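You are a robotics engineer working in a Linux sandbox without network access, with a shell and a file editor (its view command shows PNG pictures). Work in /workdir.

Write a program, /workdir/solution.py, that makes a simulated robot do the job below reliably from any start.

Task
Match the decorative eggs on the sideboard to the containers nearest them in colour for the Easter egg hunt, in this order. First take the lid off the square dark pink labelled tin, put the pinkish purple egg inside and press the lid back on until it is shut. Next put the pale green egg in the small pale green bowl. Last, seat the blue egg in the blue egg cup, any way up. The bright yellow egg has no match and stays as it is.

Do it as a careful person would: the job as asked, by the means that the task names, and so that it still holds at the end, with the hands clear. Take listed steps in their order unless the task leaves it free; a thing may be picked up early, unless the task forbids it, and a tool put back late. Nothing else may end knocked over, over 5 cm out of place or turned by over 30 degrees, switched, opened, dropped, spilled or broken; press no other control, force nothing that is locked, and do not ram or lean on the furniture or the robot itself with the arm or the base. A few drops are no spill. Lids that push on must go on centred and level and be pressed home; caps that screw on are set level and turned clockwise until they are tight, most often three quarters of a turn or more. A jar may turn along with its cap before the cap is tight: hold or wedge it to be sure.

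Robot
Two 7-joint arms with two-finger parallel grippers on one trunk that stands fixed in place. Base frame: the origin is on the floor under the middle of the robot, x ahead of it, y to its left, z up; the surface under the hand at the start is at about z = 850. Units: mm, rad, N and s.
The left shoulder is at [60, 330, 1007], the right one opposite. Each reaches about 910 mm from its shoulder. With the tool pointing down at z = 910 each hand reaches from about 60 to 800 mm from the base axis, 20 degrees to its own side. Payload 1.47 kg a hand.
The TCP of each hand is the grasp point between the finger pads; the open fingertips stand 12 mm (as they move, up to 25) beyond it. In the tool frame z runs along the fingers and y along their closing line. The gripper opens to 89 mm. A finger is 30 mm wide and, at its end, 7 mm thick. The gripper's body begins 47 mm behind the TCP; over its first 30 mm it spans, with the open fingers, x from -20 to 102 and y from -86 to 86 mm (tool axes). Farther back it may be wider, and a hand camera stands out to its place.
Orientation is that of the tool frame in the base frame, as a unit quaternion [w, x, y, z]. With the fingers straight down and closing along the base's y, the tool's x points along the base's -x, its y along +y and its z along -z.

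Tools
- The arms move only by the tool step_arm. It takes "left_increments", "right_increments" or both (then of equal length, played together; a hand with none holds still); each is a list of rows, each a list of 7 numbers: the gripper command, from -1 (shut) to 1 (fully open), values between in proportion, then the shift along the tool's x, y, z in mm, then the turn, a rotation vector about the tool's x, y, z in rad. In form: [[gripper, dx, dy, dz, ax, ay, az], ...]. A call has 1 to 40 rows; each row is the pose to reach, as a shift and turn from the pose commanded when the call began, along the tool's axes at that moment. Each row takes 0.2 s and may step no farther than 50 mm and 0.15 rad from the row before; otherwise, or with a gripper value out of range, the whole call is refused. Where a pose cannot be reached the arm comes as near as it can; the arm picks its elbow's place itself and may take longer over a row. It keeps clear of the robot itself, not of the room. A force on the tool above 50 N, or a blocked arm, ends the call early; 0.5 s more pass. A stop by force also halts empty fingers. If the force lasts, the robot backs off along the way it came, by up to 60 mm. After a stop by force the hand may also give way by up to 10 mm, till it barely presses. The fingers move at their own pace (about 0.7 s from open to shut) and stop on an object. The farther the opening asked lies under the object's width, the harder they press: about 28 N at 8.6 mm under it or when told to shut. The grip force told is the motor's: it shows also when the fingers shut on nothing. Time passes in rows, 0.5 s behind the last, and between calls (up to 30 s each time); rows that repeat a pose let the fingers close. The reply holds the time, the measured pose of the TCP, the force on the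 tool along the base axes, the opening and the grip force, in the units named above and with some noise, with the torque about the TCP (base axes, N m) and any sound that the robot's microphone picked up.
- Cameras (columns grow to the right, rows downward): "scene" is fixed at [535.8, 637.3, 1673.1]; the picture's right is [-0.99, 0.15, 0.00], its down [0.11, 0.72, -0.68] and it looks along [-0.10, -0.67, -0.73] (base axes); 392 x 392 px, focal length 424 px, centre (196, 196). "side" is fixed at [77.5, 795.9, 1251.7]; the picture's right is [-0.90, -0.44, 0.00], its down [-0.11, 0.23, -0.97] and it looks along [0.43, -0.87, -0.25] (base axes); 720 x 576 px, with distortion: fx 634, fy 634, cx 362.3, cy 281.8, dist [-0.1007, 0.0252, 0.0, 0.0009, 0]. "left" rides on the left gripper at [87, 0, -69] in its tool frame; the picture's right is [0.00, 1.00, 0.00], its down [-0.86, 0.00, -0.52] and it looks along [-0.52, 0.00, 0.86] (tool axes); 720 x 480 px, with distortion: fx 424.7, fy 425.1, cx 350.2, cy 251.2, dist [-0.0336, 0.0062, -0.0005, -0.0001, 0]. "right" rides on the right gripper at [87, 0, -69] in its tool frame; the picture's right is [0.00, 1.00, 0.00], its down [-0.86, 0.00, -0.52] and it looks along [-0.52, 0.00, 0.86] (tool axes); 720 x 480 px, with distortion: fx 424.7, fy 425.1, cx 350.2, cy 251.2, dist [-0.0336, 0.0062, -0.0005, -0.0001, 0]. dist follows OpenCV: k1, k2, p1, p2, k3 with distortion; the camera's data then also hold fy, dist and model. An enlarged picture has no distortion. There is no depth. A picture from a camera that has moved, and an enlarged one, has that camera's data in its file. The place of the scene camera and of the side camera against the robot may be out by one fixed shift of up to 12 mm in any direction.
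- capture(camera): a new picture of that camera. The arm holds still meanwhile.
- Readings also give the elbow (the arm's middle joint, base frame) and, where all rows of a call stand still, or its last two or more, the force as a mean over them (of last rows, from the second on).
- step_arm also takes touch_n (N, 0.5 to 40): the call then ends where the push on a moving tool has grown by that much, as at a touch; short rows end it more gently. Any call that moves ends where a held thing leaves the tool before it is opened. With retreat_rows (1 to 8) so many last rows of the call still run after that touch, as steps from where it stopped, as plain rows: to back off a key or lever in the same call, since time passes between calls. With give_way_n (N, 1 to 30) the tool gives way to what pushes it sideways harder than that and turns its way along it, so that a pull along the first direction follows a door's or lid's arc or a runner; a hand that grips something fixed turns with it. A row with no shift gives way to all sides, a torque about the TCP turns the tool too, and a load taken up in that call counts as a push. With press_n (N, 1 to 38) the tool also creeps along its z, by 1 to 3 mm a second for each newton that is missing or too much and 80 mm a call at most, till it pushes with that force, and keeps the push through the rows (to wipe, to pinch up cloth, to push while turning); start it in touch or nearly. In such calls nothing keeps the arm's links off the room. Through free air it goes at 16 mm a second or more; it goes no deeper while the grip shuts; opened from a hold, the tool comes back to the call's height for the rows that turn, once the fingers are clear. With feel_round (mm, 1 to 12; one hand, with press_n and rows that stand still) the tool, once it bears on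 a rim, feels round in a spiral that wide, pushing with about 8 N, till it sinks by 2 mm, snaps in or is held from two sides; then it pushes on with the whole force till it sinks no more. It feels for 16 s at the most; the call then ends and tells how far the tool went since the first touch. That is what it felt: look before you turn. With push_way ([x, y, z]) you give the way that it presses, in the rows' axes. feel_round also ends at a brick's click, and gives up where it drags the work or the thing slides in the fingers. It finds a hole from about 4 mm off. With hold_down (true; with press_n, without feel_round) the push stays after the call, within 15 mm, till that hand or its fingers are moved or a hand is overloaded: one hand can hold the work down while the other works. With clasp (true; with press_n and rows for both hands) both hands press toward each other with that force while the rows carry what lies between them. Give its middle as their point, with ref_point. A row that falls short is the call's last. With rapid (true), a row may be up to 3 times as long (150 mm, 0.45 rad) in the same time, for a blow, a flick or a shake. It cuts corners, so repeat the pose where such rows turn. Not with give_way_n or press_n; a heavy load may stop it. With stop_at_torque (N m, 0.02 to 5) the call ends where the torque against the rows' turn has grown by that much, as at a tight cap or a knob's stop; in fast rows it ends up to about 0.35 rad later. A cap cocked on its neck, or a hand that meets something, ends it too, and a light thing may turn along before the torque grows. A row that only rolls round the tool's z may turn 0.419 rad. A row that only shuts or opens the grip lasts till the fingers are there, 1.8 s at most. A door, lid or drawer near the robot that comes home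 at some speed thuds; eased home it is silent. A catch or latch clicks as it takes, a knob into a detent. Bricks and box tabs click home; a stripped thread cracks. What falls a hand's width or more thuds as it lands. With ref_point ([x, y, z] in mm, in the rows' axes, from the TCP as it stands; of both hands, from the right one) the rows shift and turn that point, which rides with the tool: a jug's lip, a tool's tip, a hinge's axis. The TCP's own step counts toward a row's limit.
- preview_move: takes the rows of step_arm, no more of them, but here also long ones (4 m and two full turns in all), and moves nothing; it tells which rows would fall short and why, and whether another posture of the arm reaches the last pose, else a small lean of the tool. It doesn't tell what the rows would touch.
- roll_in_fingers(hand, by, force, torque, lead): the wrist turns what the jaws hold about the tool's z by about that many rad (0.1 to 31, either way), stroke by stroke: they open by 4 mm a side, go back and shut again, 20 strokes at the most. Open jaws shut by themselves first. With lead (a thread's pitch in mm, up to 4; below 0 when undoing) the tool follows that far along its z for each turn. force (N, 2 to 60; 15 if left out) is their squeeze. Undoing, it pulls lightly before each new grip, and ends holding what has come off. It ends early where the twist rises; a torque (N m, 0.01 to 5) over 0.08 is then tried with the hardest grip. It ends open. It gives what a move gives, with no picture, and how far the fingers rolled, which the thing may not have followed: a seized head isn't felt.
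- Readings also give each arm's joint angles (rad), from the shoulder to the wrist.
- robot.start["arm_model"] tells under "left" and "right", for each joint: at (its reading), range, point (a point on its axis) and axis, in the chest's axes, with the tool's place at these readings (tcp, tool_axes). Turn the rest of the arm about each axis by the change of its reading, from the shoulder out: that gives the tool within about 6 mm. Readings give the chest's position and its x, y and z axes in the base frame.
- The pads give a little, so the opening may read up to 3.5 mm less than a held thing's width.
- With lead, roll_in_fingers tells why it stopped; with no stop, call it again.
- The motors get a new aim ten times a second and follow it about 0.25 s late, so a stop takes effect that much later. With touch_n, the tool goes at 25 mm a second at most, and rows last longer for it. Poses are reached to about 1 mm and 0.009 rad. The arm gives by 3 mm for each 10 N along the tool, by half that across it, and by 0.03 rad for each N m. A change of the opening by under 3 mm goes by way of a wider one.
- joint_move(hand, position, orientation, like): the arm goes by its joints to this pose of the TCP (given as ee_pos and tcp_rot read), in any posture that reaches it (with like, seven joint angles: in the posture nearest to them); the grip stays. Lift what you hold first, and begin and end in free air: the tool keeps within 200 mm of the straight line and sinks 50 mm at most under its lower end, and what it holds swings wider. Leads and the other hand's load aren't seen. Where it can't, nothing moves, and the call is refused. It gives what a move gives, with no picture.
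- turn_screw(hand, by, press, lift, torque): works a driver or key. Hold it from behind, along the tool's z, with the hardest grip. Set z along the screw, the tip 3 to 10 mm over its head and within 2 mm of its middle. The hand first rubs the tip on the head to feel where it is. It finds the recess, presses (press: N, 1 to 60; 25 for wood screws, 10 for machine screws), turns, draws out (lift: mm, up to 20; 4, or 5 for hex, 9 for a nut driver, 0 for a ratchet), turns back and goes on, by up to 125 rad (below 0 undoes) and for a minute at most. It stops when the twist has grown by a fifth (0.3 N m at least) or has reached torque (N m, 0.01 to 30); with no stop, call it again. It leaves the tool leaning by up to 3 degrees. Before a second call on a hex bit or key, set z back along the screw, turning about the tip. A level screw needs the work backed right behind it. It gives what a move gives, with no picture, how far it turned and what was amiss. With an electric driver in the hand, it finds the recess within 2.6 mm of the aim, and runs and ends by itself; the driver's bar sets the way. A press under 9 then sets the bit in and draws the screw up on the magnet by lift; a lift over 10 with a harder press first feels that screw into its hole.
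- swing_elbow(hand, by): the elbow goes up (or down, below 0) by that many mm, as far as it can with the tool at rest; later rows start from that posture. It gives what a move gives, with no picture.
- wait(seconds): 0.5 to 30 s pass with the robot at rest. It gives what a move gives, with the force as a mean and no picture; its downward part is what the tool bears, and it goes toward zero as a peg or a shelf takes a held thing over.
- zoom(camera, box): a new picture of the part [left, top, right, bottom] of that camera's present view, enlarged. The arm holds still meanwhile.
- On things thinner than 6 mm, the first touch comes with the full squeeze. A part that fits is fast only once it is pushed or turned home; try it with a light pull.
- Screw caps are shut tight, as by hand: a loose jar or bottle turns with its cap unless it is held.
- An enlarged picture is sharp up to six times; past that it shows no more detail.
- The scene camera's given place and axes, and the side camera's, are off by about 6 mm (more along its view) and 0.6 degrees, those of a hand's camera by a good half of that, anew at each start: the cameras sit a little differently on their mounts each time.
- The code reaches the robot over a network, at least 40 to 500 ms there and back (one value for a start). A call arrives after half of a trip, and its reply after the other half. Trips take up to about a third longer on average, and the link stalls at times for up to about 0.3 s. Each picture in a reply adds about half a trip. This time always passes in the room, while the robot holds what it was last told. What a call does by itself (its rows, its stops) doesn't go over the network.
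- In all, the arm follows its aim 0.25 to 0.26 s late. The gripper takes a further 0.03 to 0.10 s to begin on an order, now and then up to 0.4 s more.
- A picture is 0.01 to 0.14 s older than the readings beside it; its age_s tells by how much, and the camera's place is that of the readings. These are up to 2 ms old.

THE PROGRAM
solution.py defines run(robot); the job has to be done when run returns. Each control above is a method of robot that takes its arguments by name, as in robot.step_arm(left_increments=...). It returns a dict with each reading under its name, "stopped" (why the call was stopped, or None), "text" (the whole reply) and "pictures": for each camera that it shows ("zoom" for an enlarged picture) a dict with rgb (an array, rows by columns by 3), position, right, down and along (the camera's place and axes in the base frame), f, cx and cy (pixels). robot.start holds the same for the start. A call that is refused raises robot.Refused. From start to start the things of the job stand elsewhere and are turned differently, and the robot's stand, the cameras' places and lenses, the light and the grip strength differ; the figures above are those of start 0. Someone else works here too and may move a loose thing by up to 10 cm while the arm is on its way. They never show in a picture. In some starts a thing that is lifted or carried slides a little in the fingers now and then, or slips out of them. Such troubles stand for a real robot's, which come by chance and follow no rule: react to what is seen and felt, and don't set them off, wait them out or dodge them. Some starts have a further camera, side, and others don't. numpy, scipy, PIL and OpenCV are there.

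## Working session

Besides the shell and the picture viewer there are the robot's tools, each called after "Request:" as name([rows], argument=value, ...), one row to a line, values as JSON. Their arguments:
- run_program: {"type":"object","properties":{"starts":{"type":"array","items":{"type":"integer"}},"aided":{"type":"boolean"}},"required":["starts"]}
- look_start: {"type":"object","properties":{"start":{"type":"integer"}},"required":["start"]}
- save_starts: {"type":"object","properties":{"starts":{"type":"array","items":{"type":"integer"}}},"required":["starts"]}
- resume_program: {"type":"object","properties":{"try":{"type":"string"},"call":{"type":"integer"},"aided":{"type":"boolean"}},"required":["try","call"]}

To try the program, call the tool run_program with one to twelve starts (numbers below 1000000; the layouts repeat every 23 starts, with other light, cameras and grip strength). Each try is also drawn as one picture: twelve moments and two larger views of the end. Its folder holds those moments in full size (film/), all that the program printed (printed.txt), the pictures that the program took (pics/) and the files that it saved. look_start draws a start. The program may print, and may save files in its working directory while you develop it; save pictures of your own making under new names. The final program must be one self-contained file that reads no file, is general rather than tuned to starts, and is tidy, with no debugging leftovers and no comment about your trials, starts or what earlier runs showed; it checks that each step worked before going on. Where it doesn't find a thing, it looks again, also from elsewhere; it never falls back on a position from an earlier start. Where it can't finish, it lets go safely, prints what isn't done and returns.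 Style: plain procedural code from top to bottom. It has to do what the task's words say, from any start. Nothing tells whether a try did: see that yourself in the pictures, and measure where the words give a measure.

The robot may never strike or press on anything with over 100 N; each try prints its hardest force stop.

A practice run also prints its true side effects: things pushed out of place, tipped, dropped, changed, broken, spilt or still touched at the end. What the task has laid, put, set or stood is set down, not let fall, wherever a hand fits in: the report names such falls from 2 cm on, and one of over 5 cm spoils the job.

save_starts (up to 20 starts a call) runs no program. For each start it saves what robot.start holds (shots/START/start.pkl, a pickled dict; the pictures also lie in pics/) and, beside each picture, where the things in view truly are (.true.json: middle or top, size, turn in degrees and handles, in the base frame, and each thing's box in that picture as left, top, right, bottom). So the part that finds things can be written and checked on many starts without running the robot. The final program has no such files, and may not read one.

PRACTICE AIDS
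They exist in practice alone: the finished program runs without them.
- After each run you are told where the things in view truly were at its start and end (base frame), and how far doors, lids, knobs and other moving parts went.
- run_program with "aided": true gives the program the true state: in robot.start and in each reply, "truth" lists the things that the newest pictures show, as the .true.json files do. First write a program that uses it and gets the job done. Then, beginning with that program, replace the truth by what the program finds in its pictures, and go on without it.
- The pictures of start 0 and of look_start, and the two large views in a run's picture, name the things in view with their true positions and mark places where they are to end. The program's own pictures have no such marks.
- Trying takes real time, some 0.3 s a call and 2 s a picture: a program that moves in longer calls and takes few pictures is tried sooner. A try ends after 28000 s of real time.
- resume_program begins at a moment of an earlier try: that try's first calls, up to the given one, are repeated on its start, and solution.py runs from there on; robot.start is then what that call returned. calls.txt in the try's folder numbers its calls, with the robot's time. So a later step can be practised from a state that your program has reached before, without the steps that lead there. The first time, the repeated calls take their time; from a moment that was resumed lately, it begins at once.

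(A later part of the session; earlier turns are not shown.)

```bash
cd /workdir && cat src/4_task.py
```

```text
# ---------------------------------------------------------------- ways to look, grip and let go

def viewpoints(point, distance, elevations, azimuths):
    """Options from which a hand camera looks at a point; the first elevation is the best."""
    options = []
    for elevation, azimuth in itertools.product(elevations, azimuths):
        rotation = frame(azimuth, elevation - 31)
        pose = point - rotation @ (LENS + distance * LENS_AXES[2]), rotation
        options.append((pose, pose, abs(elevation - elevations[0]) / 30))
    return options


def finger_drop(rotation, opening):
    """Height of the fingers' lowest corner over the TCP."""
    return fingertip(opening) * rotation[2, 2] - 15 * abs(rotation[2, 0]) - (opening / 2 + 10) * abs(rotation[2, 1])


def lid_grips(place, seat):
    options = []
    for k, pitch, draw in itertools.product(range(4), range(60, 121, 10), (0, 1)):
        rotation = frame(place[3] + k * np.pi / 2, pitch)
        position = place[:3] + (seat + 2 - finger_drop(rotation, LID_WIDTH)) * UP
        hover = position + 65 * UP - 35 * draw * heading(place[3] + k * np.pi / 2)
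        options.append(((hover, rotation), (position, rotation), abs(pitch - 90) / 40 + 0.3 * draw))
    return options


def tin_holds(place, hand):
    """Options to hold the tin under its lid, from the hand's own side rather than from the far one."""
    options = []
    stances = (25, 20, 58), (15, 16, 60), (8, 16, 68), (35, 25, 52), (135, -30, 48), (145, -27, 58)
    for k, (pitch, short, height) in itertools.product(range(4), stances):
        azimuth = place[3] + k * np.pi / 2
        position, rotation = place[:3] - short * heading(azimuth) + height * UP, frame(azimuth, pitch)
        cost = 0.5 * (pitch > 90) + 6 * max(0, SIDES[hand] * rotation[1, 2])
        options.append(((position - 55 * rotation[:, 2], rotation), (position, rotation), cost))
    return options


def lid_releases(hold, place, seat=LID_SEAT):
    """Options that bring a lid, held like this, level and square onto a place."""
    (offset, axes), options = hold, []
    for k, draw in itertools.product(range(4), (0, 1)):
        rotation = turn((place[3] + k * np.pi / 2) * UP) @ axes.T
        position = place[:3] + seat * UP - rotation @ offset
        hover = position + 50 * UP - 35 * draw * np.cross(UP, rotation[:, 1])
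        options.append(((hover, rotation), (position, rotation), 0.3 * draw))
    return options


def egg_grips(name, place):
    width, lying = EGGS[name][0], place[4] > 1
    depth, best = {"pink": (7, 90), "green": (12, 75), "blue": (11, 115)}[name]
    options = []
    for k, pitch, roll in itertools.product(range(24), range(best % 10 + 20, 146, 10), (0, 0.25, -0.25)):
        askew = abs(np.sin(k * np.pi / 12)) * lying
        if name != "blue" or askew < 0.3:
            rotation = frame(place[3] + k * np.pi / 12, pitch) @ turn([roll, 0, 0])
            position = place[:3] - (fingertip(width) - depth) * rotation[:, 2]
            position[2] = max(position[2], TABLE + 3 - finger_drop(rotation, width))
            hover = position - 50 * rotation[:, 2] + 35 * UP
            options.append(((hover, rotation), (position, rotation), 2 * askew + abs(pitch - best) / 60 + 4 * abs(roll)))
    return options


def egg_releases(name, hold, home, place):
    """Options that leave an egg, held like this, in a container or on the sideboard."""
    (offset, axes), width, options = hold, EGGS[name][0], []
    if home == "open tin":
        # The fingers fit into the tin across its corners.
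        for k, pitch in itertools.product(range(4), (90, 82, 98, 75, 105)):
            rotation = frame(place[3] + np.pi / 4 + k * np.pi / 2, pitch)
            position = place[:3] + (TIN_HEIGHT - 20) * UP - (4 + abs(pitch - 90) / 3) * rotation[:, 2]
            options.append(((position - 85 * rotation[:, 2], rotation), (position, rotation), abs(pitch - 90) / 10))
        return options
    for k, pitch in itertools.product(range(24), range(15, 146, 10)):
        rotation = frame(k * np.pi / 12, pitch)
        centre, upright = rotation @ offset, (rotation @ axes)[2, 2]
        if home != "cup" and 40 < pitch < 120:
            bottom = (SHAPES[name][0] @ (rotation @ axes).T)[:, 2].min() + centre[2]
            height = BOWL_FLOOR * (home == "bowl") - min(bottom, finger_drop(rotation, width))
            lifts, cost = [80 * UP], abs(pitch - 75) / 60
        elif home == "cup" and abs(upright) > 0.95:
            # From a hover that is drawn back, the camera sees the cup past the egg.
            height = CUP_HEIGHT + 1 - finger_drop(rotation, width)
            lifts = [max(0, 40 + draw * rotation[2, 2]) * UP - draw * rotation[:, 2] for draw in (90, 55)]
            cost = 20 * (1 - abs(upright)) + 0.3 * (upright > 0)
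        else:
            continue
        position = place[:3] - centre * [1, 1, 0] + height * UP
        options += [((position + lift, rotation), (position, rotation), cost + k) for k, lift in enumerate(lifts)]
    return options


# ---------------------------------------------------------------- finding and reaching

def park(hand):
    """Take an empty hand out of the way, to where its camera overlooks the sideboard."""
    side = SIDES[hand]
    poses = [(np.array([x, side * y, TABLE + 420]), frame(np.pi + side * yaw, 90))
             for x, y, yaw in itertools.product((230, 190), (230, 300), (0, 0.3, -0.3))]
    if not arms[hand]["load"] and all(pose_gap(tool_pose(hand), pose) > 10 for pose in poses):
        options = [(pose, pose, 0.1 * k) for k, pose in enumerate(poses)]
        travel(hand, rank(hand, options, arms[hand]["opening"]))


def overview():
    for hand in HANDS:
        park(hand)
    for hand in HANDS:
        look(hand)


def inspect(point, distance, azimuths):
    """Look down at a point with the handier empty hand. Gives the view, or None where there is no room."""
    options = viewpoints(point, distance, (80, 65), azimuths)
    ranks = {hand: rank(hand, options, arms[hand]["opening"]) for hand in HANDS if not arms[hand]["load"]}
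    hand = best_hand(ranks)
    try:
        travel(hand, ranks[hand])
    except NoWay:
        return None
    return look(hand)


def best_hand(ranks):
    return max(ranks, key=lambda hand: ranks[hand][0][3] if ranks[hand] else -np.inf)


def known(name):
    return any(form in things for form in forms(name))


def search(names):
    """Look for missing things: from the parking places, then from closer by, all over the sideboard."""
    if all(map(known, names)):
        return
    near = min((tool_pose(hand)[0] for hand in HANDS), key=lambda position: position[2])
    overview()
    points = [np.array([link["wall"] - depth, y, TABLE]) for depth in (110, 330) for y in (-400, -200, 0, 200, 400)]
    for point in sorted(points, key=lambda point: np.linalg.norm(point - near)):
        if all(map(known, names)):
            break
        inspect(point, 350, np.arange(12) * np.pi / 6)
    for hand in HANDS:
        park(hand)


def require(*names):
    search(names)
    for name in names:
        if name not in things:
            raise Trouble(f"the {name if name in TINS else title(name)} is nowhere to be seen")


def nearest_option(options, pose):
    """The option whose end is most like a pose, if it is much like it."""
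    gaps = [pose_gap(end, pose) + 2 * cost for _, end, cost in options]
    best = options[np.argmin(gaps)] if options else None
    return best if best and pose_gap(best[1], pose) < 20 else None


def approach(hands, name, options_at, opening, sequel=None):
    """Hover at a thing with the handier of these hands, and see it from there.

    Gives the hand and its end pose for where the thing is now. The sequel ranks the move that is
    to follow an option.
    """
    touching, blind = (name, "table"), []
    for _ in range(6):
        require(name)
        options = [(hover, end, cost + 2 * sum(pose_gap(hover, pose) < 40 for pose in blind))
                   for hover, end, cost in options_at(things[name])]
        ranks = {hand: rank(hand, options, opening, touching) for hand in hands}
        if sequel:
            ranks = {hand: rank_with_sequel(ranks[hand], lambda entry: sequel(hand, options[entry[0]], entry))
                     for hand in hands}
        hand = best_hand(ranks)
        if not ranks[hand]:
            raise NoWay(f"there is no room for a hand at the {title(name)}")
        if pose_gap(tool_pose(other_hand(hand)), options[ranks[hand][0][0]][0]) < 350:
            park(other_hand(hand))
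        if not arms[hand]["load"] and abs(arms[hand]["opening"] - opening) > 2:
            set_fingers(hand, opening)
        hover, end, _ = options[travel(hand, ranks[hand])]
        if name not in look(hand)["seen"]:
            blind.append(hover)
            things.pop(name, None)
            continue
        fresh = nearest_option(options_at(things[name]), end)
        if fresh:
            way = [[part[None] for part in pose] for pose in (hover, fresh[1])]
            if follow(hand, posture(hand)[None], *way, opening, touching)[1] > 0.5:
                arms[hand]["way out"] = [hover]
                return hand, fresh[1]
    raise Trouble(f"the {title(name)} does not stay where it was seen")


def grasp(hand, name, least, most):
    """Shut the fingers on a thing and check its width."""
    if not least < set_fingers(hand, least - 10) < most:
        raise Trouble(f"the fingers missed the {title(name)}")


def take_up(hand, name, place):
    """Lift what the fingers have gripped, and see how it sits in them."""
    arms[hand].update(load=name, hold=held_like(tool_pose(hand), pose_of(place)))
    withdraw(hand)
    look(hand)


def lay_down(hand):
    """Lay a hand's load on a free part of the sideboard near by."""
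    name, hold, near = arms[hand]["load"], arms[hand]["hold"], tool_pose(hand)[0]
    spots = [np.array([x, y, TABLE]) for x in link["wall"] - TABLE_DEPTH + np.arange(85, 360, 30)
             for y in near[1] + np.arange(-300, 301, 30)]
    rooms = np.min([distance_to(other, place, np.array(spots) + 15 * UP) for other, place in things.items()], axis=0)
    costs = np.linalg.norm((spots - near)[:, :2], axis=1) / 100 + np.maximum(0, 120 - rooms) / 15
    options = []
    for k in [k for k in np.argsort(costs) if rooms[k] > 70][:40 if name == "lid" else 6]:
        if name == "lid":
            ways = [way for yaw in (0, np.pi / 6, np.pi / 3) for way in lid_releases(hold, np.append(spots[k], [yaw, 0]), 0)[::2]]
        else:
            ways = egg_releases(name, hold, "table", spots[k])
        options += [(hover, end, cost + costs[k]) for hover, end, cost in ways]
    hover, end, _ = options[travel(hand, rank(hand, options, min(OPEN, arms[hand]["opening"] + 10), ("table",)))]
    arms[hand]["way out"] = [hover]
    glide(hand, end[0] + 14 * UP, end[1])
    glide(hand, end[0] - 14 * UP, end[1], pace=3, touch=2)
    set_fingers(hand, min(OPEN, arms[hand]["opening"] + 10))
    withdraw(hand)
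    look(hand)


# ---------------------------------------------------------------- the job

def grip_lid(name, seat, sequel=None):
    """Grip the lid where it sits or lies. Gives the hand."""
    hand, end = approach(HANDS, name, lambda place: lid_grips(place, seat), OPEN, sequel)
    arms[hand]["way out"].append((end[0] + 28 * UP, end[1]))
    glide(hand, *arms[hand]["way out"][-1])
    if glide(hand, *end, touch=4):
        raise Trouble("a finger came down on the lid")
    grasp(hand, "lid", LID_WIDTH - 5, LID_WIDTH + 3)
    return hand


def grip_tin(hand, hover, end):
    arms[hand]["way out"] = [hover]
    if glide(hand, *end, touch=4):
        raise Trouble("a finger met the tin")
    grasp(hand, "tin", TIN_WIDTH - 4, TIN_WIDTH + 3)


def pull_lid_off():
    """One hand pulls the lid up while the other holds the tin down."""
    def holds_beside(hand, _, entry):
        partner = np.array([entry[2], 0.6 * entry[2] + 0.4 * entry[1]])
        return rank(other_hand(hand), tin_holds(things["shut tin"], other_hand(hand)), OPEN, ("shut tin",), partner)

    hand = grip_lid("shut tin", LID_SEAT, holds_beside)
    helper, (position, rotation) = other_hand(hand), tool_pose(hand)
    holds = tin_holds(things["shut tin"], helper)
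    raised = solve(hand, posture(hand)[None], position + 24 * UP, rotation, 5)[0][0]
    set_fingers(helper, OPEN)
    ranked = rank(helper, holds, OPEN, ("shut tin",), np.array([posture(hand), raised]))
    grip_tin(helper, *holds[travel(helper, ranked)][:2])
    remember("open tin", things["shut tin"])
    arms[hand].update(load="lid", hold=held_like(tool_pose(hand), pose_of(things["open tin"] + [0, 0, LID_SEAT, 0, 0])))
    shift(hand, 24 * UP, pace=4)
    set_fingers(helper, OPEN)
    withdraw(helper)
    park(helper)
    withdraw(hand)
    look(hand)


def open_tin():
    if "pink" in done:
        return
    search(["shut tin"])
    if "open tin" not in things and not holder("lid"):
        pull_lid_off()
    if holder("lid"):
        lay_down(holder("lid"))
        overview()
    require("open tin")


def make_room(name):
    """Shift the tin a little, so that a hand gets at an egg beside it."""
    require("shut tin")
    tin, width, moves = things["shut tin"], EGGS[name][0], []
    for move in [TIN_SHIFT * heading(k * np.pi / 6) for k in range(12)]:
        things["shut tin"] = tin + np.append(move, [0, 0])
        middle = things["shut tin"][:3] + 15 * UP
        room = min(*(distance_to(other, things[other], middle) for other in things if other != "shut tin"),
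                   link["wall"] - middle[0], middle[0] - link["wall"] + TABLE_DEPTH)
        ranks = [rank(hand, egg_grips(name, things[name]), width + 24, (name, "table")) for hand in HANDS if room > 62]
        moves += [(ranked[0][3], *move) for ranked in ranks if ranked]
    things["shut tin"] = tin
    if not moves:
        raise NoWay(f"there is no room for a hand at the {title(name)}")
    hand = grip_lid("shut tin", LID_SEAT)
    shift(hand, 5 * UP, pace=2)
    shift(hand, np.array(max(moves)[1:]), pace=5)
    shift(hand, -8 * UP, pace=1.5, touch=8)
    set_fingers(hand, OPEN)
    things["shut tin"] = tin + np.append(max(moves)[1:], [0, 0])
    position, rotation = tool_pose(hand)
    arms[hand]["way out"] = [(position + 65 * UP, rotation)]
    withdraw(hand)
    look(hand)
    overview()


def pick_egg(name, sequel=None):
    width, length = EGGS[name]
    hand, end = approach(HANDS, name, lambda place: egg_grips(name, place), width + 24, sequel)
    glide(hand, (arms[hand]["aim"][0] + end[0]) / 2, end[1])
    if glide(hand, *end, touch=3):
        raise Trouble(f"a finger met something at the {title(name)}")
    grasp(hand, name, width - 5, length + 3)
    take_up(hand, name, things.pop(name))


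def set_egg_in(name):
    """Lower a held egg into its container and let it go. Gives the view from above afterwards."""
    def releases(place):
        return egg_releases(name, arms[hand]["hold"], home, place)

    hand, home = holder(name), HOMES[name]
    end = approach((hand,), home, releases, EGGS[name][0])[1]
    rise = 25 * (UP if home == "cup" else -end[1][:, 2])
    if glide(hand, end[0] + rise, end[1], touch=3):
        raise Trouble(f"the {title(name)} met the rim of the {title(home)}")
    arms[hand]["way out"].append(arms[hand]["aim"])
    look(hand)
    option = nearest_option(releases(things[home]), end) if home in things else None
    if not option:
        raise Trouble(f"the {title(home)} or the {title(name)} has moved")
    if home == "cup":
        end = option[1]
        glide(hand, end[0] + rise, end[1])
    if glide(hand, end[0] - 6 * UP * (home == "bowl"), end[1], pace=4, touch=2):
        if tool_pose(hand)[0][2] > end[0][2] + 10:
            raise Trouble(f"the {title(name)} met the rim of the {title(home)}")
        shift(hand, UP)
    set_fingers(hand, arms[hand]["opening"] + (5 if home == "open tin" else 10))
    withdraw(hand)
    return look(hand)


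def seen_at_home(name):
    """Look into an egg's container from above, from two sides if need be."""
    for side in (0, np.pi):
        require(HOMES[name])
        view = inspect(things[HOMES[name]][:3] + 40 * UP, 260, side + np.arange(6) * np.pi / 6)
        if view and HOMES[name] in view["seen"] and name not in things and egg_inside(view, name):
            return True
    return False


def move_egg(name):
    """Pick an egg up, set it in its container and see that it is there."""
    def releases_after(hand, option, _):
        options = egg_releases(name, held_like(option[1], pose_of(things[name])), home, things[home])
        return rank(hand, options, EGGS[name][0], (home, "table"))

    def releases_after_look(*choice):
        return releases_after(*choice) if home in things else []

    home = HOMES[name]
    if name in done:
        return
    if not holder(name):
        if name not in things and seen_at_home(name):
            done.add(name)
            return overview()
        require(home, name)
        try:
            pick_egg(name, releases_after_look)
        except NoWay:
            if not any(rank(hand, egg_grips(name, things[name]), EGGS[name][0] + 24, (name, "table")) for hand in HANDS):
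                make_room(name)
            else:
                pick_egg(name)
                lay_down(holder(name))
            raise
    try:
        view = set_egg_in(name)
    except NoWay:
        lay_down(holder(name))
        raise
    if name in things or not (home in things and egg_inside(view, name) or seen_at_home(name)):
        search([name])
        if name in things:
            raise Trouble(f"the {title(name)} did not stay in the {title(home)}")
        print(f"The {title(name)} was let go in the {title(home)}; it does not show there, nor anywhere else.")
    done.add(name)
    overview()


def lid_is_fast(hand, free):
    """Try the gripped lid with a light pull: a lid that is shut takes the tin along. Sets both down again."""
    position, rotation = tool_pose(hand)
    glide(hand, position + 4 * UP, rotation, pace=2)
    fast = burden(hand) - free > TIN_WEIGHT / 2
    if fast:
        shift(hand, -10 * UP, pace=1.5, touch=8)
    return fast


def press_lid(hand, seated, rotation):
    """Feel for where the lid slips over the rim, and press it home."""
    free = burden(hand)
    rings = [radius * heading(angle) for radius, count in ((0, 1), (1.6, 6), (3.0, 10))
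             for angle in np.arange(count) * 2 * np.pi / count]
    for offset in rings:
        glide(hand, seated + offset + 21 * UP, rotation, pace=10)
        glide(hand, seated + offset + 5 * UP, rotation, pace=3, touch=3)
        if tool_pose(hand)[0][2] < seated[2] + 8:
            break
    else:
        raise Trouble("the lid does not go over the rim")
    for force in (18, 30):
        if shift(hand, -20 * UP, pace=2, touch=force) and lid_is_fast(hand, free):
            return
    raise Trouble("the lid does not catch")


def shut_tin():
    """Pick the lid up and press it home."""
    def releases_after(hand, option, _):
        options = lid_releases(held_like(option[1], pose_of(things["lid"])), things["open tin"])
        return rank(hand, options, LID_WIDTH, ("open tin",))

    if "lid" in done:
        return
    search(["open tin"])
    if "shut tin" in things:
        pull_lid_off()
        lay_down(holder("lid"))
    if not holder("lid"):
        require("open tin", "lid")
        hand = grip_lid("lid", 0, lambda *choice: releases_after(*choice) if "open tin" in things else [])
        take_up(hand, "lid", things.pop("lid"))
    hand = holder("lid")
    end = approach((hand,), "open tin", lambda place: lid_releases(arms[hand]["hold"], place), LID_WIDTH)[1]
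    arms[hand]["way out"].append((end[0] + 30 * UP, end[1]))
    press_lid(hand, *end)
    set_fingers(hand, OPEN)
    remember("shut tin", things["open tin"])
    withdraw(hand)
    look(hand)
    overview()
    require("shut tin")
    done.add("lid")


def prepare(robot):
    """Set up the arm models, calibrate the hand cameras and find the wall and the things."""
    things.clear()
    done.clear()
    link.clear()
    link.update(robot=robot, readings=robot.start)
    for hand in HANDS:
        model = {key: np.array(value, float) for key, value in robot.start["arm_model"][hand].items()}
        model["chest"] = np.array(robot.start["chest position"], float)
        chain = np.vstack([model["point"][:1], model["point"], model["tcp"]])
        model["sense"] = np.sign(((chain[2:] - chain[:-2]) * model["axis"]).sum(1))
        picture, opening = robot.start["pictures"][hand], robot.start[hand + "_gripper_width"]
        arms[hand] = {"model": model, "opening": opening, "command": 1.0, "load": None, "aim": tool_pose(hand),
                      "way out": [], "mount": fit_mount(picture, opening)[0], "cast": colour_cast(picture["rgb"])}
    views = [make_view(hand, robot.start["pictures"][hand]) for hand in HANDS[::-1]]
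    link["wall"] = find_wall(views)
    for view in views:
        recognise(view)


def survey():
    if "surveyed" not in link:
        overview()
        search([name for name in SHAPES if name != "lid"])
        link["surveyed"] = True


def back_off():
    """After trouble, the hands let go of what they have not lifted and go back the way they came."""
    for hand in sorted(HANDS, key=lambda each: tool_pose(each)[0][2]):
        if arms[hand]["way out"] and not arms[hand]["load"]:
            set_fingers(hand, min(OPEN, link["readings"][hand + "_gripper_width"] + 12))
        withdraw(hand)
    link["robot"].wait(seconds=3)
    overview()


def run(robot):
    steps = [("find the things", survey),
             ("take the lid off the tin", open_tin),
             ("put the pink egg in the tin", lambda: move_egg("pink")),
             ("press the lid back on", shut_tin),
             ("put the green egg in the bowl", lambda: move_egg("green")),
             ("seat the blue egg in the egg cup", lambda: move_egg("blue"))]
    prepare(robot)
    failures = [0] * len(steps)
    while max(failures) < ATTEMPTS:
        try:
            for number, (words, action) in enumerate(steps):
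                if number == 0 and any(failures):
                    back_off()
                action()
            if done == {"pink", "lid", "green", "blue"}:
                print("The job is done.")
                return
        except (Trouble, robot.Refused) as trouble:
            print(f"Trying to {words}: {trouble}")
        failures[number] += 1
    print("Not done:", "; ".join(words for words, _ in steps[number:]))
```

```bash
cd /workdir && ls runs/017_start7 && cat src/8_log.py && cat runs/017_start7/log.txt | cut -c1-260 | sed -n 1,140p
```

```text
calls.txt
film
film.png
log.txt
looks.pkl
pics
printed.txt
solution.py


# ---- development only
import pickle, time, traceback, sys
np.set_printoptions(precision=1, suppress=True, linewidth=200)
LOGF = []
def say(*a):
    with open('log.txt', 'a') as f: _print(f"{link['readings']['clock']:6.1f}", *a, file=f)
_print = print
def print(*a): _print(f"[{link['readings']['clock']:.0f}]", *a); say('PRINT', *a)
def note(reply, hand, aim, _f=note):
    link['readings'] = reply
    ex = [l[:200].replace('the force on the tool changed by as much as was asked','touch') for l in reply['text'].split('\n') if not l.startswith(('left', 'right', 'clock', 'chest', 'stops so'))]
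    fr = sys._getframe(1)
    while fr.f_code.co_name in ('step', 'hop', 'glide', 'shift', 'travel'): fr = fr.f_back
    say(link['robot'].n, fr.f_code.co_name, hand[0], np.array(reply[hand + '_ee_pos']), 'e', np.array(reply[hand + '_ee_pos']) - aim[0], 'F', np.array(reply[hand + '_contact_force']), 'w', reply[hand + '_gripper_width'], *ex)
    return _f(reply, hand, aim)
class Tap:
    def __init__(s, r): s.r = r; s.start = r.start; s.Refused = r.Refused; s.n = 0
    def __getattr__(s, n):
        def call(**k):
            try: rep = getattr(s.r, n)(**k)
            except s.Refused as e: say('REFUSED', n, str(e), k if n == 'joint_move' else '', posture(k['hand']).tolist() if 'hand' in k else ''); _print('refused', n, str(e)[:60]); raise
            s.n += 1; return rep
        return call
    def capture(s, camera):
        rep = s.r.capture(camera=camera); k = dict(rep['pictures'][camera]); s.n += 1
        k['png'] = cv2.imencode('.png', k.pop('rgb'))[1]
        LOGF.append(dict(hand=camera, pic=k, truth=rep.get('truth'), things={n: p.copy() for n, p in things.items()}, link={a: b for a, b in link.items() if a not in ('robot', 'readings')},
                         readings={a: b for a, b in link['readings'].items() if a not in ('pictures', 'truth')},
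                         arms={h: dict(arms[h]) for h in HANDS}, call=s.n))
        return rep
def look(hand, _f=look):
    old = {n: p.copy() for n, p in things.items()}; h0 = arms[hand].get('hold'); v = _f(hand); o = []
    LOGF[-1].update(after={n: p.copy() for n, p in things.items()}, seen=v['seen'], hold=arms[hand].get('hold'), why=sys._getframe(1).f_code.co_name)
    for n in SHAPES:
        if n in things and n not in old: o.append(f'NEW {n} {things[n][:2]}')
        elif n in old and n not in things: o.append(f'LOST {n}')
        elif n in v['seen']:
            d = np.linalg.norm((things[n] - old[n])[:2]); o.append(n[:4] + (f'{d:.0f}' if d < 12 else f' MOVED {d:.0f} to {things[n][:2]}'))
            if d >= 12: _print(f"[{link['readings']['clock']:.0f}] moved", n, round(d))
    if arms[hand]['load']:
        h = arms[hand]['hold']; o.append(f"hold {h[0]} d {h[0] - h0[0]} {np.degrees(Rotation.from_matrix(h[1] @ h0[1].T).as_rotvec())}")
    say('LOOK', len(LOGF) - 1, hand[0], LOGF[-1]['why'], *o)
    return v
def egg_inside(view, name, _f=egg_inside):
    r = _f(view, name); say('INSIDE', name, r)
    if not r: _print('not seen inside', name)
    return r
def run(robot, _f=run):
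    try: _f(Tap(robot))
    finally:
        pickle.dump(LOGF, open('looks.pkl', 'wb')); print('cpu', round(time.process_time()), 'calls', link['robot'].n, 'taps', sum('press_lid' in l for l in open('log.txt')))
   4.4 1 park l [ 230.2  229.3 1270. ] e [ 0.2 -0.7 -0. ] F [ 0.1  0.3 -0.8] w 88.5
   6.5 2 park r [ 230.7 -229.9 1269.9] e [ 0.7  0.1 -0.1] F [ 0.1 -0.1 -0.1] w 88.9
   6.5 LOOK 0 l overview bowl1 teap2 cup1 pink1 blue1 gree6
   6.5 LOOK 1 r overview lamp2 cup4 shut4 pink3 blue3 gree7 yell6
  12.7 5 approach r [ 342.  -167.3 1171.2] e [-0.3  0.4 -0.1] F [ 1.   0.  -0.3] w 88.9
  15.4 6 approach r [ 455.1 -213.3 1031.9] e [-0.2 -0.3 -0.2] F [0.4 0.  0.3] w 88.9
  15.4 LOOK 2 r approach cup2 shut2 blue3
  17.4 8 grip_lid r [ 455.8 -215.4  995.3] e [ 0.3 -0.4  0.2] F [-0.6  0.1  0. ] w 88.9
  19.4 9 grip_lid r [ 455.8 -215.2  967.1] e [ 0.3 -0.2 -0. ] F [ 0.6  0.1 -0.1] w 88.9
  20.8 10 set_fingers r [ 455.7 -215.4  967.4] e [ 0.2 -0.4  0.3] F [ 0.  -0.8  1. ] w 81.7
  22.9 11 set_fingers l [ 230.1  230.  1270.2] e [0.1 0.  0.2] F [-1.2  0.   0.7] w 88.5
  24.6 12 pull_lid_off l [ 320.3  103.  1193.1] e [-0.1 -0.4 -0.8] F [ 0.2  0.3 -0.1] w 88.5
  26.2 13 pull_lid_off l [ 358.3   12.2 1115.3] e [-0.3 -0.2  0.1] F [ 0.6 -0.4  0.2] w 88.5
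  27.8 14 pull_lid_off l [ 358.7  -19.7 1048.3] e [ 0.4  0.4 -0. ] F [0.1 0.2 0.4] w 88.5
  29.2 15 pull_lid_off l [ 402.4 -100.5 1008.1] e [ 0.1 -0.2  0.5] F [0.7 0.1 0.6] w 88.5
  30.5 16 pull_lid_off l [ 413.2 -159.3  930.9] e [-0.5 -0.3 -0.3] F [0.3 0.3 0.1] w 88.5
  33.6 17 grip_tin l [ 443.2 -198.8  907.7] e [-0.4  0.2 -0.3] F [-0.3  0.  -0.1] w 88.5
  35.2 18 set_fingers l [ 443.2 -198.8  907.6] e [-0.4  0.2 -0.4] F [-0.3  0.3 -0.2] w 73.6
  38.1 19 pull_lid_off r [ 455.4 -215.5  991.1] e [-0.1 -0.5 -0. ] F [ 0.2 -0.7 -0.6] w 81.7 heard: pop
  39.5 20 set_fingers l [ 443.2 -198.6  907.5] e [-0.4  0.4 -0.5] F [ 0.4  0.1 -0.2] w 88.8
  41.2 21 withdraw l [ 413.7 -159.   931. ] e [-0.   0.  -0.2] F [-0.4 -0.5 -0.4] w 88.8
  42.6 22 park l [ 387.4 -107.2  987.6] e [-0.4  0.3 -0.3] F [-0.5 -0.4 -0.1] w 88.8
  44.2 23 park l [ 398.6  -98.4 1054.8] e [ 0.3 -0.3  0.5] F [ 0.8  0.4 -0.4] w 88.8
  45.8 24 park l [ 373.3  -36.2 1137.9] e [-0.3  0.1  0.9] F [0.5 0.2 0.4] w 88.8
  47.3 25 park l [ 314.5   76.3 1213.9] e [ 0.5  0.6 -0.4] F [-0.4 -0.1  0. ] w 88.8
  48.9 26 park l [ 229.9  230.5 1270.2] e [-0.1  0.5  0.2] F [-0.7  0.  -0.2] w 88.8
  50.1 27 withdraw r [ 455.7 -215.3  995.4] e [ 0.2 -0.3  0.3] F [-1.5 -0.1  0.1] w 81.7
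  51.6 28 withdraw r [ 454.9 -212.8 1032.3] e [-0.4  0.2  0.2] F [0. 0. 0.] w 81.7
  51.6 LOOK 3 r pull_lid_off open0 blue0 hold [ 3.6 -0.1 19.2] d [0.7 0.  0. ] [-0. -0.  0.]
  55.4 30 lay_down r [584.1 -45.1 912.5] e [-0.  -1.1  0.8] F [ 0.4 -0.4  0.2] w 81.7
  57.2 31 lay_down r [570.4 -91.6 918.9] e [ 0.6  1.  -0.6] F [-0.6 -0.4 -0.5] w 81.7
  58.6 32 lay_down r [569.9 -92.1 883.4] e [ 0.1  0.5 -0.1] F [-0.4  1.6  0.2] w 81.7
  61.2 33 lay_down r [569.7 -92.3 869.2] e [-0.1  0.3 13.7] F [-0.1 -0.2 -0.2] w 81.7 stopped in row 9 (right hand): touch; the commanded pose now lies on the row's line, as far along as the tool got
  62.8 34 set_fingers r [569.6 -92.3 869.2] e [-0.1  0.   0. ] F [-0.5 -0.8 -0.7] w 89.0
  64.5 35 withdraw r [569.6 -92.1 919.7] e [-0.2  0.5  0.2] F [0.3 0.  0.5] w 89.0
  64.5 LOOK 4 r lay_down NEW lid [570.4 -92.3] blue3
  67.9 37 park r [ 343.6  -45.  1170.8] e [-0.5  0.5 -0.1] F [-0.1  0.  -0.3] w 89.0
  70.6 38 park r [ 230.1 -229.3 1269.3] e [ 0.1  0.7 -0.7] F [ 0.2 -0.3 -0.3] w 89.0
  70.6 LOOK 5 l overview bowl1 teap0 cup1 lid4 pink3 blue6 gree6
  70.6 LOOK 6 r overview lamp0 cup4 open2 lid1 pink3 blue3 gree6 yell0
  77.4 41 set_fingers r [ 230.2 -229.4 1269.4] e [ 0.2  0.6 -0.6] F [0.5 0.  0.7] w 61.9
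  80.5 42 approach r [ 261.1  -53.4 1217.4] e [ 0.1  0.4 -0.4] F [0.5 0.3 0. ] w 61.9
  83.0 43 approach r [ 334.7   79.7 1108.8] e [ 0.3 -0.2  0.1] F [ 0.4 -0.8  0.4] w 61.9
  85.5 44 approach r [441.9 148.  971.1] e [ 0.4 -0.3  0.2] F [ 0.1  0.3 -0.1] w 61.9
  85.5 LOOK 7 r approach pink3
  87.8 46 pick_egg r [442.2 146.2 928.2] e [-0.1 -1.1 -0.2] F [-0.1 -0.6 -0.2] w 61.9
  90.4 47 pick_egg r [443.  145.9 886. ] e [-0.2 -0.4  0.1] F [-0.2  0.7 -0.3] w 61.9
  92.0 48 set_fingers r [442.9 146.  886.2] e [-0.3 -0.3  0.3] F [ 0.  -1.1  0.7] w 37.5
  94.2 49 withdraw r [441.7 148.  970.3] e [ 0.2 -0.3 -0.6] F [ 0.6 -0.7 -0.4] w 37.5
  94.2 LOOK 8 r take_up hold [ 1.2 -0.3 17.4] d [ 1.5  0.  -0. ] [-0.  0. -0.]
  97.3 51 approach r [ 485.   -51.3 1033.8] e [-0.2  1.1  0.2] F [ 0.6  0.  -0.2] w 37.5
  98.7 52 approach r [ 456.1 -211.2 1031.4] e [-0.2  1.4 -0.6] F [-0.6  0.4 -1.2] w 37.5
  98.7 LOOK 9 r approach open2 lid3 blue2 yell4 hold [ 1.  -0.3 17.5] d [-0.2 -0.   0. ] [-0.  0.  0.]
 103.2 54 set_egg_in r [ 454.9 -214.   972.3] e [0.  0.3 0.3] F [-0.4  0.3  0.3] w 37.5
 103.2 LOOK 10 r set_egg_in open0 hold [ 0.8 -0.3 17.4] d [-0.2 -0.  -0. ] [-0.  0.  0.]
 106.7 56 set_egg_in r [ 455.1 -214.4  946.7] e [ 0.2 -0.1 -0.3] F [0.3 0.3 0.5] w 37.5
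 108.2 57 set_fingers r [ 455.2 -214.3  946.9] e [ 0.3  0.  -0.1] F [ 0.1  0.  -0.2] w 41.9
 109.4 58 withdraw r [ 454.9 -214.4  972.3] e [ 0.  -0.1  0.3] F [-0.4  1.   0.3] w 41.9
 111.1 59 withdraw r [ 456.3 -212.4 1032.4] e [-0.   0.2  0.4] F [-0.7 -0.2 -0.1] w 41.9
 111.1 LOOK 11 r set_egg_in cup2 open1 lid0 blue0 yell0
 111.1 INSIDE pink True
 115.4 61 park r [ 353.  -172.2 1165.1] e [ 0.3 -0.2  0.6] F [-0.1 -0.2  0.2] w 41.9
 118.7 62 park r [ 230.2 -230.3 1270.2] e [ 0.2 -0.3  0.2] F [-0.9 -0.1 -0.9] w 41.9
 118.7 LOOK 12 l overview bowl0 teap0 cup2 lid2 blue2 gree6
 118.7 LOOK 13 r overview bowl6 lamp1 cup4 open2 blue4 gree7
 123.0 65 set_fingers r [ 230.3 -230.3 1270.3] e [ 0.3 -0.3  0.3] F [ 0.7 -0.6 -0.2] w 89.2
 125.3 66 approach r [ 370.4  -61.5 1156.8] e [-0.7 -0.6  0.6] F [0.2 0.3 0.2] w 89.2
 126.8 67 approach r [566.3 -90.1 932. ] e [-0.9 -0.2  0.3] F [0.6 0.  1.1] w 89.2
 126.8 LOOK 14 r approach lid4 yell6
 129.6 69 grip_lid r [570.8 -91.4 895.4] e [ 0.1 -0.3  0.7] F [ 0.2 -0.2 -0.3] w 89.2
 131.6 70 grip_lid r [570.8 -91.6 867.2] e [ 0.1 -0.5  0.5] F [-0.6  0.5  0.2] w 89.2
 133.0 71 set_fingers r [570.8 -91.6 867.4] e [ 0.1 -0.5  0.7] F [0.2 0.  0.8] w 81.7
 134.3 72 withdraw r [571.1 -91.7 895. ] e [ 0.4 -0.6  0.3] F [-0.2  0.1 -0.4] w 81.7
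 135.9 73 withdraw r [567.2 -89.7 932.3] e [0.  0.2 0.6] F [-0.7 -0.4 -0.2] w 81.7
 135.9 LOOK 15 r take_up yell1 hold [ 1.4  0.2 17.4] d [0.8 0.  0. ] [-0.  0. -0.]
 137.6 75 approach r [ 600.7 -107.6  948.2] e [ 0.1  0.5 -0.3] F [-0.9  1.  -0.5] w 81.7
 140.0 76 approach r [ 457.6 -213.5 1015. ] e [ 0.3  0.1 -0.4] F [-0.3 -0.5 -0.2] w 81.7
 140.0 LOOK 16 r approach open2 gree2 hold [ 1.6  0.2 17.4] d [ 0.3 -0.   0. ] [0. 0. 0.]
 142.8 78 burden r [ 457.6 -213.5 1015. ] e [ 0.3  0.1 -0.4] F [0.1 0.4 0.7] w 81.7
 145.5 79 press_lid r [ 456.5 -214.7  986.4] e [ 0.2  0.1 -0. ] F [0.1 0.3 0.3] w 81.7
 147.3 80 press_lid r [ 457.1 -215.6  980.8] e [ 0.8 -0.8 10.4] F [0.  0.4 1.8] w 81.7 stopped in row 6 (right hand): touch; the commanded pose now lies on the row's line, as far along as the tool got
 148.5 81 press_lid r [ 456.4 -214.6  986.4] e [-1.5  0.2 -0. ] F [-0.4 -1.3  0.1] w 81.7
 150.4 82 press_lid r [ 457.4 -214.   980.5] e [-0.5  0.8 10.1] F [ 0.  -0.3  0.9] w 81.7 stopped in row 6 (right hand): touch; the commanded pose now lies on the row's line, as far along as the tool got
 151.7 83 press_lid r [ 457.6 -213.9  986.4] e [ 0.5 -0.5 -0. ] F [ 0.1 -0.9  0.1] w 81.7
 153.5 84 press_lid r [ 457.5 -213.8  980.6] e [ 0.4 -0.4 10.2] F [-0.2 -0.2  0.2] w 81.7 stopped in row 6 (right hand): touch; the commanded pose now lies on the row's line, as far along as the tool got
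 154.8 85 press_lid r [ 454.8 -212.3  986.3] e [-0.7  1.1 -0.1] F [-0.8 -0.3 -0.2] w 81.7
 156.7 86 press_lid r [ 455.7 -213.1  980.4] e [ 0.2  0.3 10. ] F [0.7 0.2 0.6] w 81.7 stopped in row 6 (right hand): touch; the commanded pose now lies on the row's line, as far along as the tool got
 157.9 87 press_lid r [ 454.  -215.5  986.6] e [-0.7 -0.7  0.2] F [ 0.8 -0.7  0.4] w 81.7
 159.7 88 press_lid r [ 454.1 -215.5  980.5] e [-0.6 -0.7 10.1] F [ 0.3 -0.2  0.4] w 81.7 stopped in row 6 (right hand): touch; the commanded pose now lies on the row's line, as far along as the tool got
 161.0 89 press_lid r [ 456.  -216.1  986.6] e [0.5 0.1 0.2] F [-0.3  1.2 -0.4] w 81.7
 162.7 90 press_lid r [ 455.5 -216.1  980.6] e [ 0.   0.1 10.2] F [-0.6 -0.6  0. ] w 81.7 stopped in row 6 (right hand): touch; the commanded pose now lies on the row's line, as far along as the tool got
 164.0 91 press_lid r [ 456.1 -215.5  986.7] e [-1.   0.7  0.3] F [-1.   0.3 -0.1] w 81.7
 165.9 92 press_lid r [ 457.5 -215.2  980.5] e [ 0.4  1.  10.1] F [-0.1  0.2  0.4] w 81.7 stopped in row 6 (right hand): touch; the commanded pose now lies on the row's line, as far along as the tool got
 167.1 93 press_lid r [ 458.6 -214.7  986.1] e [-0.7  0.1 -0.3] F [-0.7 -0.3 -0.4] w 81.7
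 168.9 94 press_lid r [ 459.1 -214.9  980.5] e [-0.2 -0.1 10.1] F [-0.2  0.   0.8] w 81.7 stopped in row 6 (right hand): touch; the commanded pose now lies on the row's line, as far along as the tool got
 170.2 95 press_lid r [ 458.  -213.4  986.5] e [-0.7 -0.3  0.1] F [ 0.  -0.4  0. ] w 81.7
 172.0 96 press_lid r [ 458.6 -212.9  980.4] e [-0.1  0.2 10. ] F [ 1.  -0.1  0.1] w 81.7 stopped in row 6 (right hand): touch; the commanded pose now lies on the row's line, as far along as the tool got
 173.3 97 press_lid r [ 456.9 -212.6  986.6] e [-0.3 -0.6  0.2] F [-0.1 -0.7  0. ] w 81.7
 175.1 98 press_lid r [ 457.3 -212.3  980.4] e [ 0.1 -0.3 10. ] F [-0.4 -0.5 -0.3] w 81.7 stopped in row 6 (right hand): touch; the commanded pose now lies on the row's line, as far along as the tool got
 176.4 99 press_lid r [ 454.3 -212.2  986.4] e [-1.  -0.2 -0. ] F [-0.2 -0.2 -0.2] w 81.7
 178.1 100 press_lid r [ 454.5 -211.6  980.4] e [-0.8  0.4 10. ] F [ 0.8 -0.1  0.5] w 81.7 stopped in row 5 (right hand): touch; the commanded pose now lies on the row's line, as far along as the tool got
 179.3 101 press_lid r [ 453.6 -213.7  986.5] e [-0.2 -0.6  0.1] F [-0.1  0.4  0.4] w 81.7
 181.0 102 press_lid r [ 453.8 -213.5  980.5] e [-0.  -0.4 10.1] F [ 0.  -0.8  0.3] w 81.7 stopped in row 5 (right hand): touch; the commanded pose now lies on the row's line, as far along as the tool got
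 182.3 103 press_lid r [ 454.  -215.3  986.7] e [ 0.7 -0.5  0.3] F [-0.4  0.5 -0.8] w 81.7
 184.2 104 press_lid r [ 454.1 -214.9  980.6] e [ 0.8 -0.1 10.2] F [-1.6 -0.8  1.7] w 81.7 stopped in row 6 (right hand): touch; the commanded pose now lies on the row's line, as far along as the tool got
 185.4 105 press_lid r [ 453.5 -216.9  986.5] e [-0.3 -0.3  0.1] F [0.5 0.3 0.2] w 81.7
 187.2 106 press_lid r [ 453.3 -216.5  980.7] e [-0.5  0.1 10.3] F [ 0.5 -0.8 -0.1] w 81.7 stopped in row 5 (right hand): touch; the commanded pose now lies on the row's line, as far along as the tool got
 188.4 107 press_lid r [ 455.9 -217.7  986.1] e [ 0.6 -0.  -0.3] F [ 0.  1. -1.] w 81.7
 190.2 108 press_lid r [ 455.4 -217.4  980.4] e [ 0.1  0.3 10. ] F [0.  0.4 1.2] w 81.7 stopped in row 6 (right hand): touch; the commanded pose now lies on the row's line, as far along as the tool got
 191.5 109 press_lid r [ 457.6 -218.1  986.7] e [ 0.4 -0.4  0.3] F [-0.2 -0.5  0.4] w 81.7
 193.3 110 press_lid r [ 457.8 -217.9  980.8] e [ 0.6 -0.2 10.4] F [ 0.3 -0.6  0.7] w 81.7 stopped in row 6 (right hand): touch; the commanded pose now lies on the row's line, as far along as the tool got
 194.5 111 press_lid r [ 457.6 -216.8  986.6] e [-1.1 -0.2  0.2] F [ 0.8  0.3 -0.1] w 81.7
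 196.4 112 press_lid r [ 457.9 -216.9  980.2] e [-0.8 -0.3  9.8] F [-0.3  0.4  0.3] w 81.7 stopped in row 6 (right hand): touch; the commanded pose now lies on the row's line, as far along as the tool got
 196.4 PRINT Trying to press the lid back on: the lid does not go over the rim
 197.6 113 withdraw r [ 456.4 -214.9  994.9] e [ 0.1 -0.1 -0.5] F [ 0.3  0.1 -0.2] w 81.7
 198.8 114 withdraw r [ 456.6 -213.3 1015.1] e [-0.7  0.3 -0.3] F [ 0.   0.2 -0.5] w 81.7
 198.8 LOOK 17 l overview bowl6 teap0 cup4 blue4 gree8
 198.8 LOOK 18 r overview open0 gree8 hold [ 1.5  0.2 17.4] d [-0.2 -0.  -0. ] [-0. -0. -0.]
 204.8 118 approach r [ 456.  -214.7 1015.2] e [-0.  -0.2 -0.2] F [ 0.1 -1.1 -0.4] w 81.7
 204.8 LOOK 19 r approach open0 gree1 hold [ 1.4  0.2 17.4] d [-0.  0.  0.] [-0.  0. -0.]
 207.8 120 burden r [ 456.4 -214.6 1015.3] e [ 0.4 -0.1 -0.1] F [-1.3  0.7  0. ] w 81.7
 209.6 121 press_lid r [ 456.7 -214.8  986.3] e [ 0.4 -0.1 -0.1] F [ 0.5 -0.1  0. ] w 81.7
 211.4 122 press_lid r [ 456.7 -214.4  980.5] e [ 0.4  0.3 10.1] F [ 0.5 -0.6 -0.1] w 81.7 stopped in row 6 (right hand): touch; the commanded pose now lies on the row's line, as far along as the tool got
 212.7 123 press_lid r [ 457.6 -214.5  986.7] e [-0.3  0.2  0.3] F [ 1.1  0.  -0.6] w 81.7
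 214.6 124 press_lid r [ 457.8 -214.8  980.6] e [-0.1 -0.1 10.2] F [-0.6  0.5  0.8] w 81.7 stopped in row 6 (right hand): touch; the commanded pose now lies on the row's line, as far along as the tool got
 215.8 125 press_lid r [ 457.4 -213.3  986.4] e [ 0.3 -0.  -0. ] F [-0.3  0.7 -0.6] w 81.7
 217.7 126 press_lid r [ 457.2 -213.3  980.6] e [ 0.1 -0.  10.2] F [-0.2 -0.4 -0.7] w 81.7 stopped in row 6 (right hand): touch; the commanded pose now lies on the row's line, as far along as the tool got
 219.0 127 press_lid r [ 454.8 -213.3  986.1] e [-0.7 -0.  -0.3] F [0.1 0.1 0.5] w 81.7
 220.7 128 press_lid r [ 454.9 -213.   980.4] e [-0.6  0.3 10. ] F [ 0.4 -0.4  0.2] w 81.7 stopped in row 5 (right hand): touch; the commanded pose now lies on the row's line, as far along as the tool got
 222.0 129 press_lid r [ 455.7 -215.3  986.9] e [ 1.  -0.6  0.5] F [0.1 0.1 0.6] w 81.7
 223.9 130 press_lid r [ 455.3 -215.   980.1] e [ 0.6 -0.3  9.7] F [-0.3  0.   0.4] w 81.7 stopped in row 6 (right hand): touch; the commanded pose now lies on the row's line, as far along as the tool got
 225.2 131 press_lid r [ 454.8 -215.6  986.8] e [-0.7  0.5  0.4] F [-0.5 -0.7 -0.1] w 81.7
 227.0 132 press_lid r [ 454.9 -216.1  980.5] e [-0.6 -0.  10.1] F [-0.3 -1.3  0.5] w 81.7 stopped in row 6 (right hand): touch; the commanded pose now lies on the row's line, as far along as the tool got
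 228.3 133 press_lid r [ 457.7 -216.6  986.2] e [ 0.6 -0.5 -0.2] F [-0.2 -0.2 -0.4] w 81.7
 230.1 134 press_lid r [ 456.7 -215.5  980.8] e [-0.4  0.6 10.4] F [-0.1  0.5 -0.1] w 81.7 stopped in row 6 (right hand): touch; the commanded pose now lies on the row's line, as far along as the tool got
 231.3 135 press_lid r [ 459.8 -214.9  986.8] e [ 0.5 -0.2  0.4] F [ 0.9  0.5 -0.4] w 81.7
 233.2 136 press_lid r [ 460.5 -215.   980.3] e [ 1.2 -0.3  9.9] F [ 0.  -0.4  0.8] w 81.7 stopped in row 6 (right hand): touch; the commanded pose now lies on the row's line, as far along as the tool got
 234.5 137 press_lid r [ 458.4 -213.3  985.9] e [-0.3 -0.4 -0.5] F [-0.8  0.  -0.6] w 81.7
 236.4 138 press_lid r [ 458.9 -213.2  980.6] e [ 0.2 -0.3 10.2] F [ 1.2 -1.   0.1] w 81.7 stopped in row 6 (right hand): touch; the commanded pose now lies on the row's line, as far along as the tool got
 237.8 139 press_lid r [ 456.8 -212.   986.3] e [-0.4 -0.2 -0.1] F [ 0.8 -0.4  0.2] w 81.7
```

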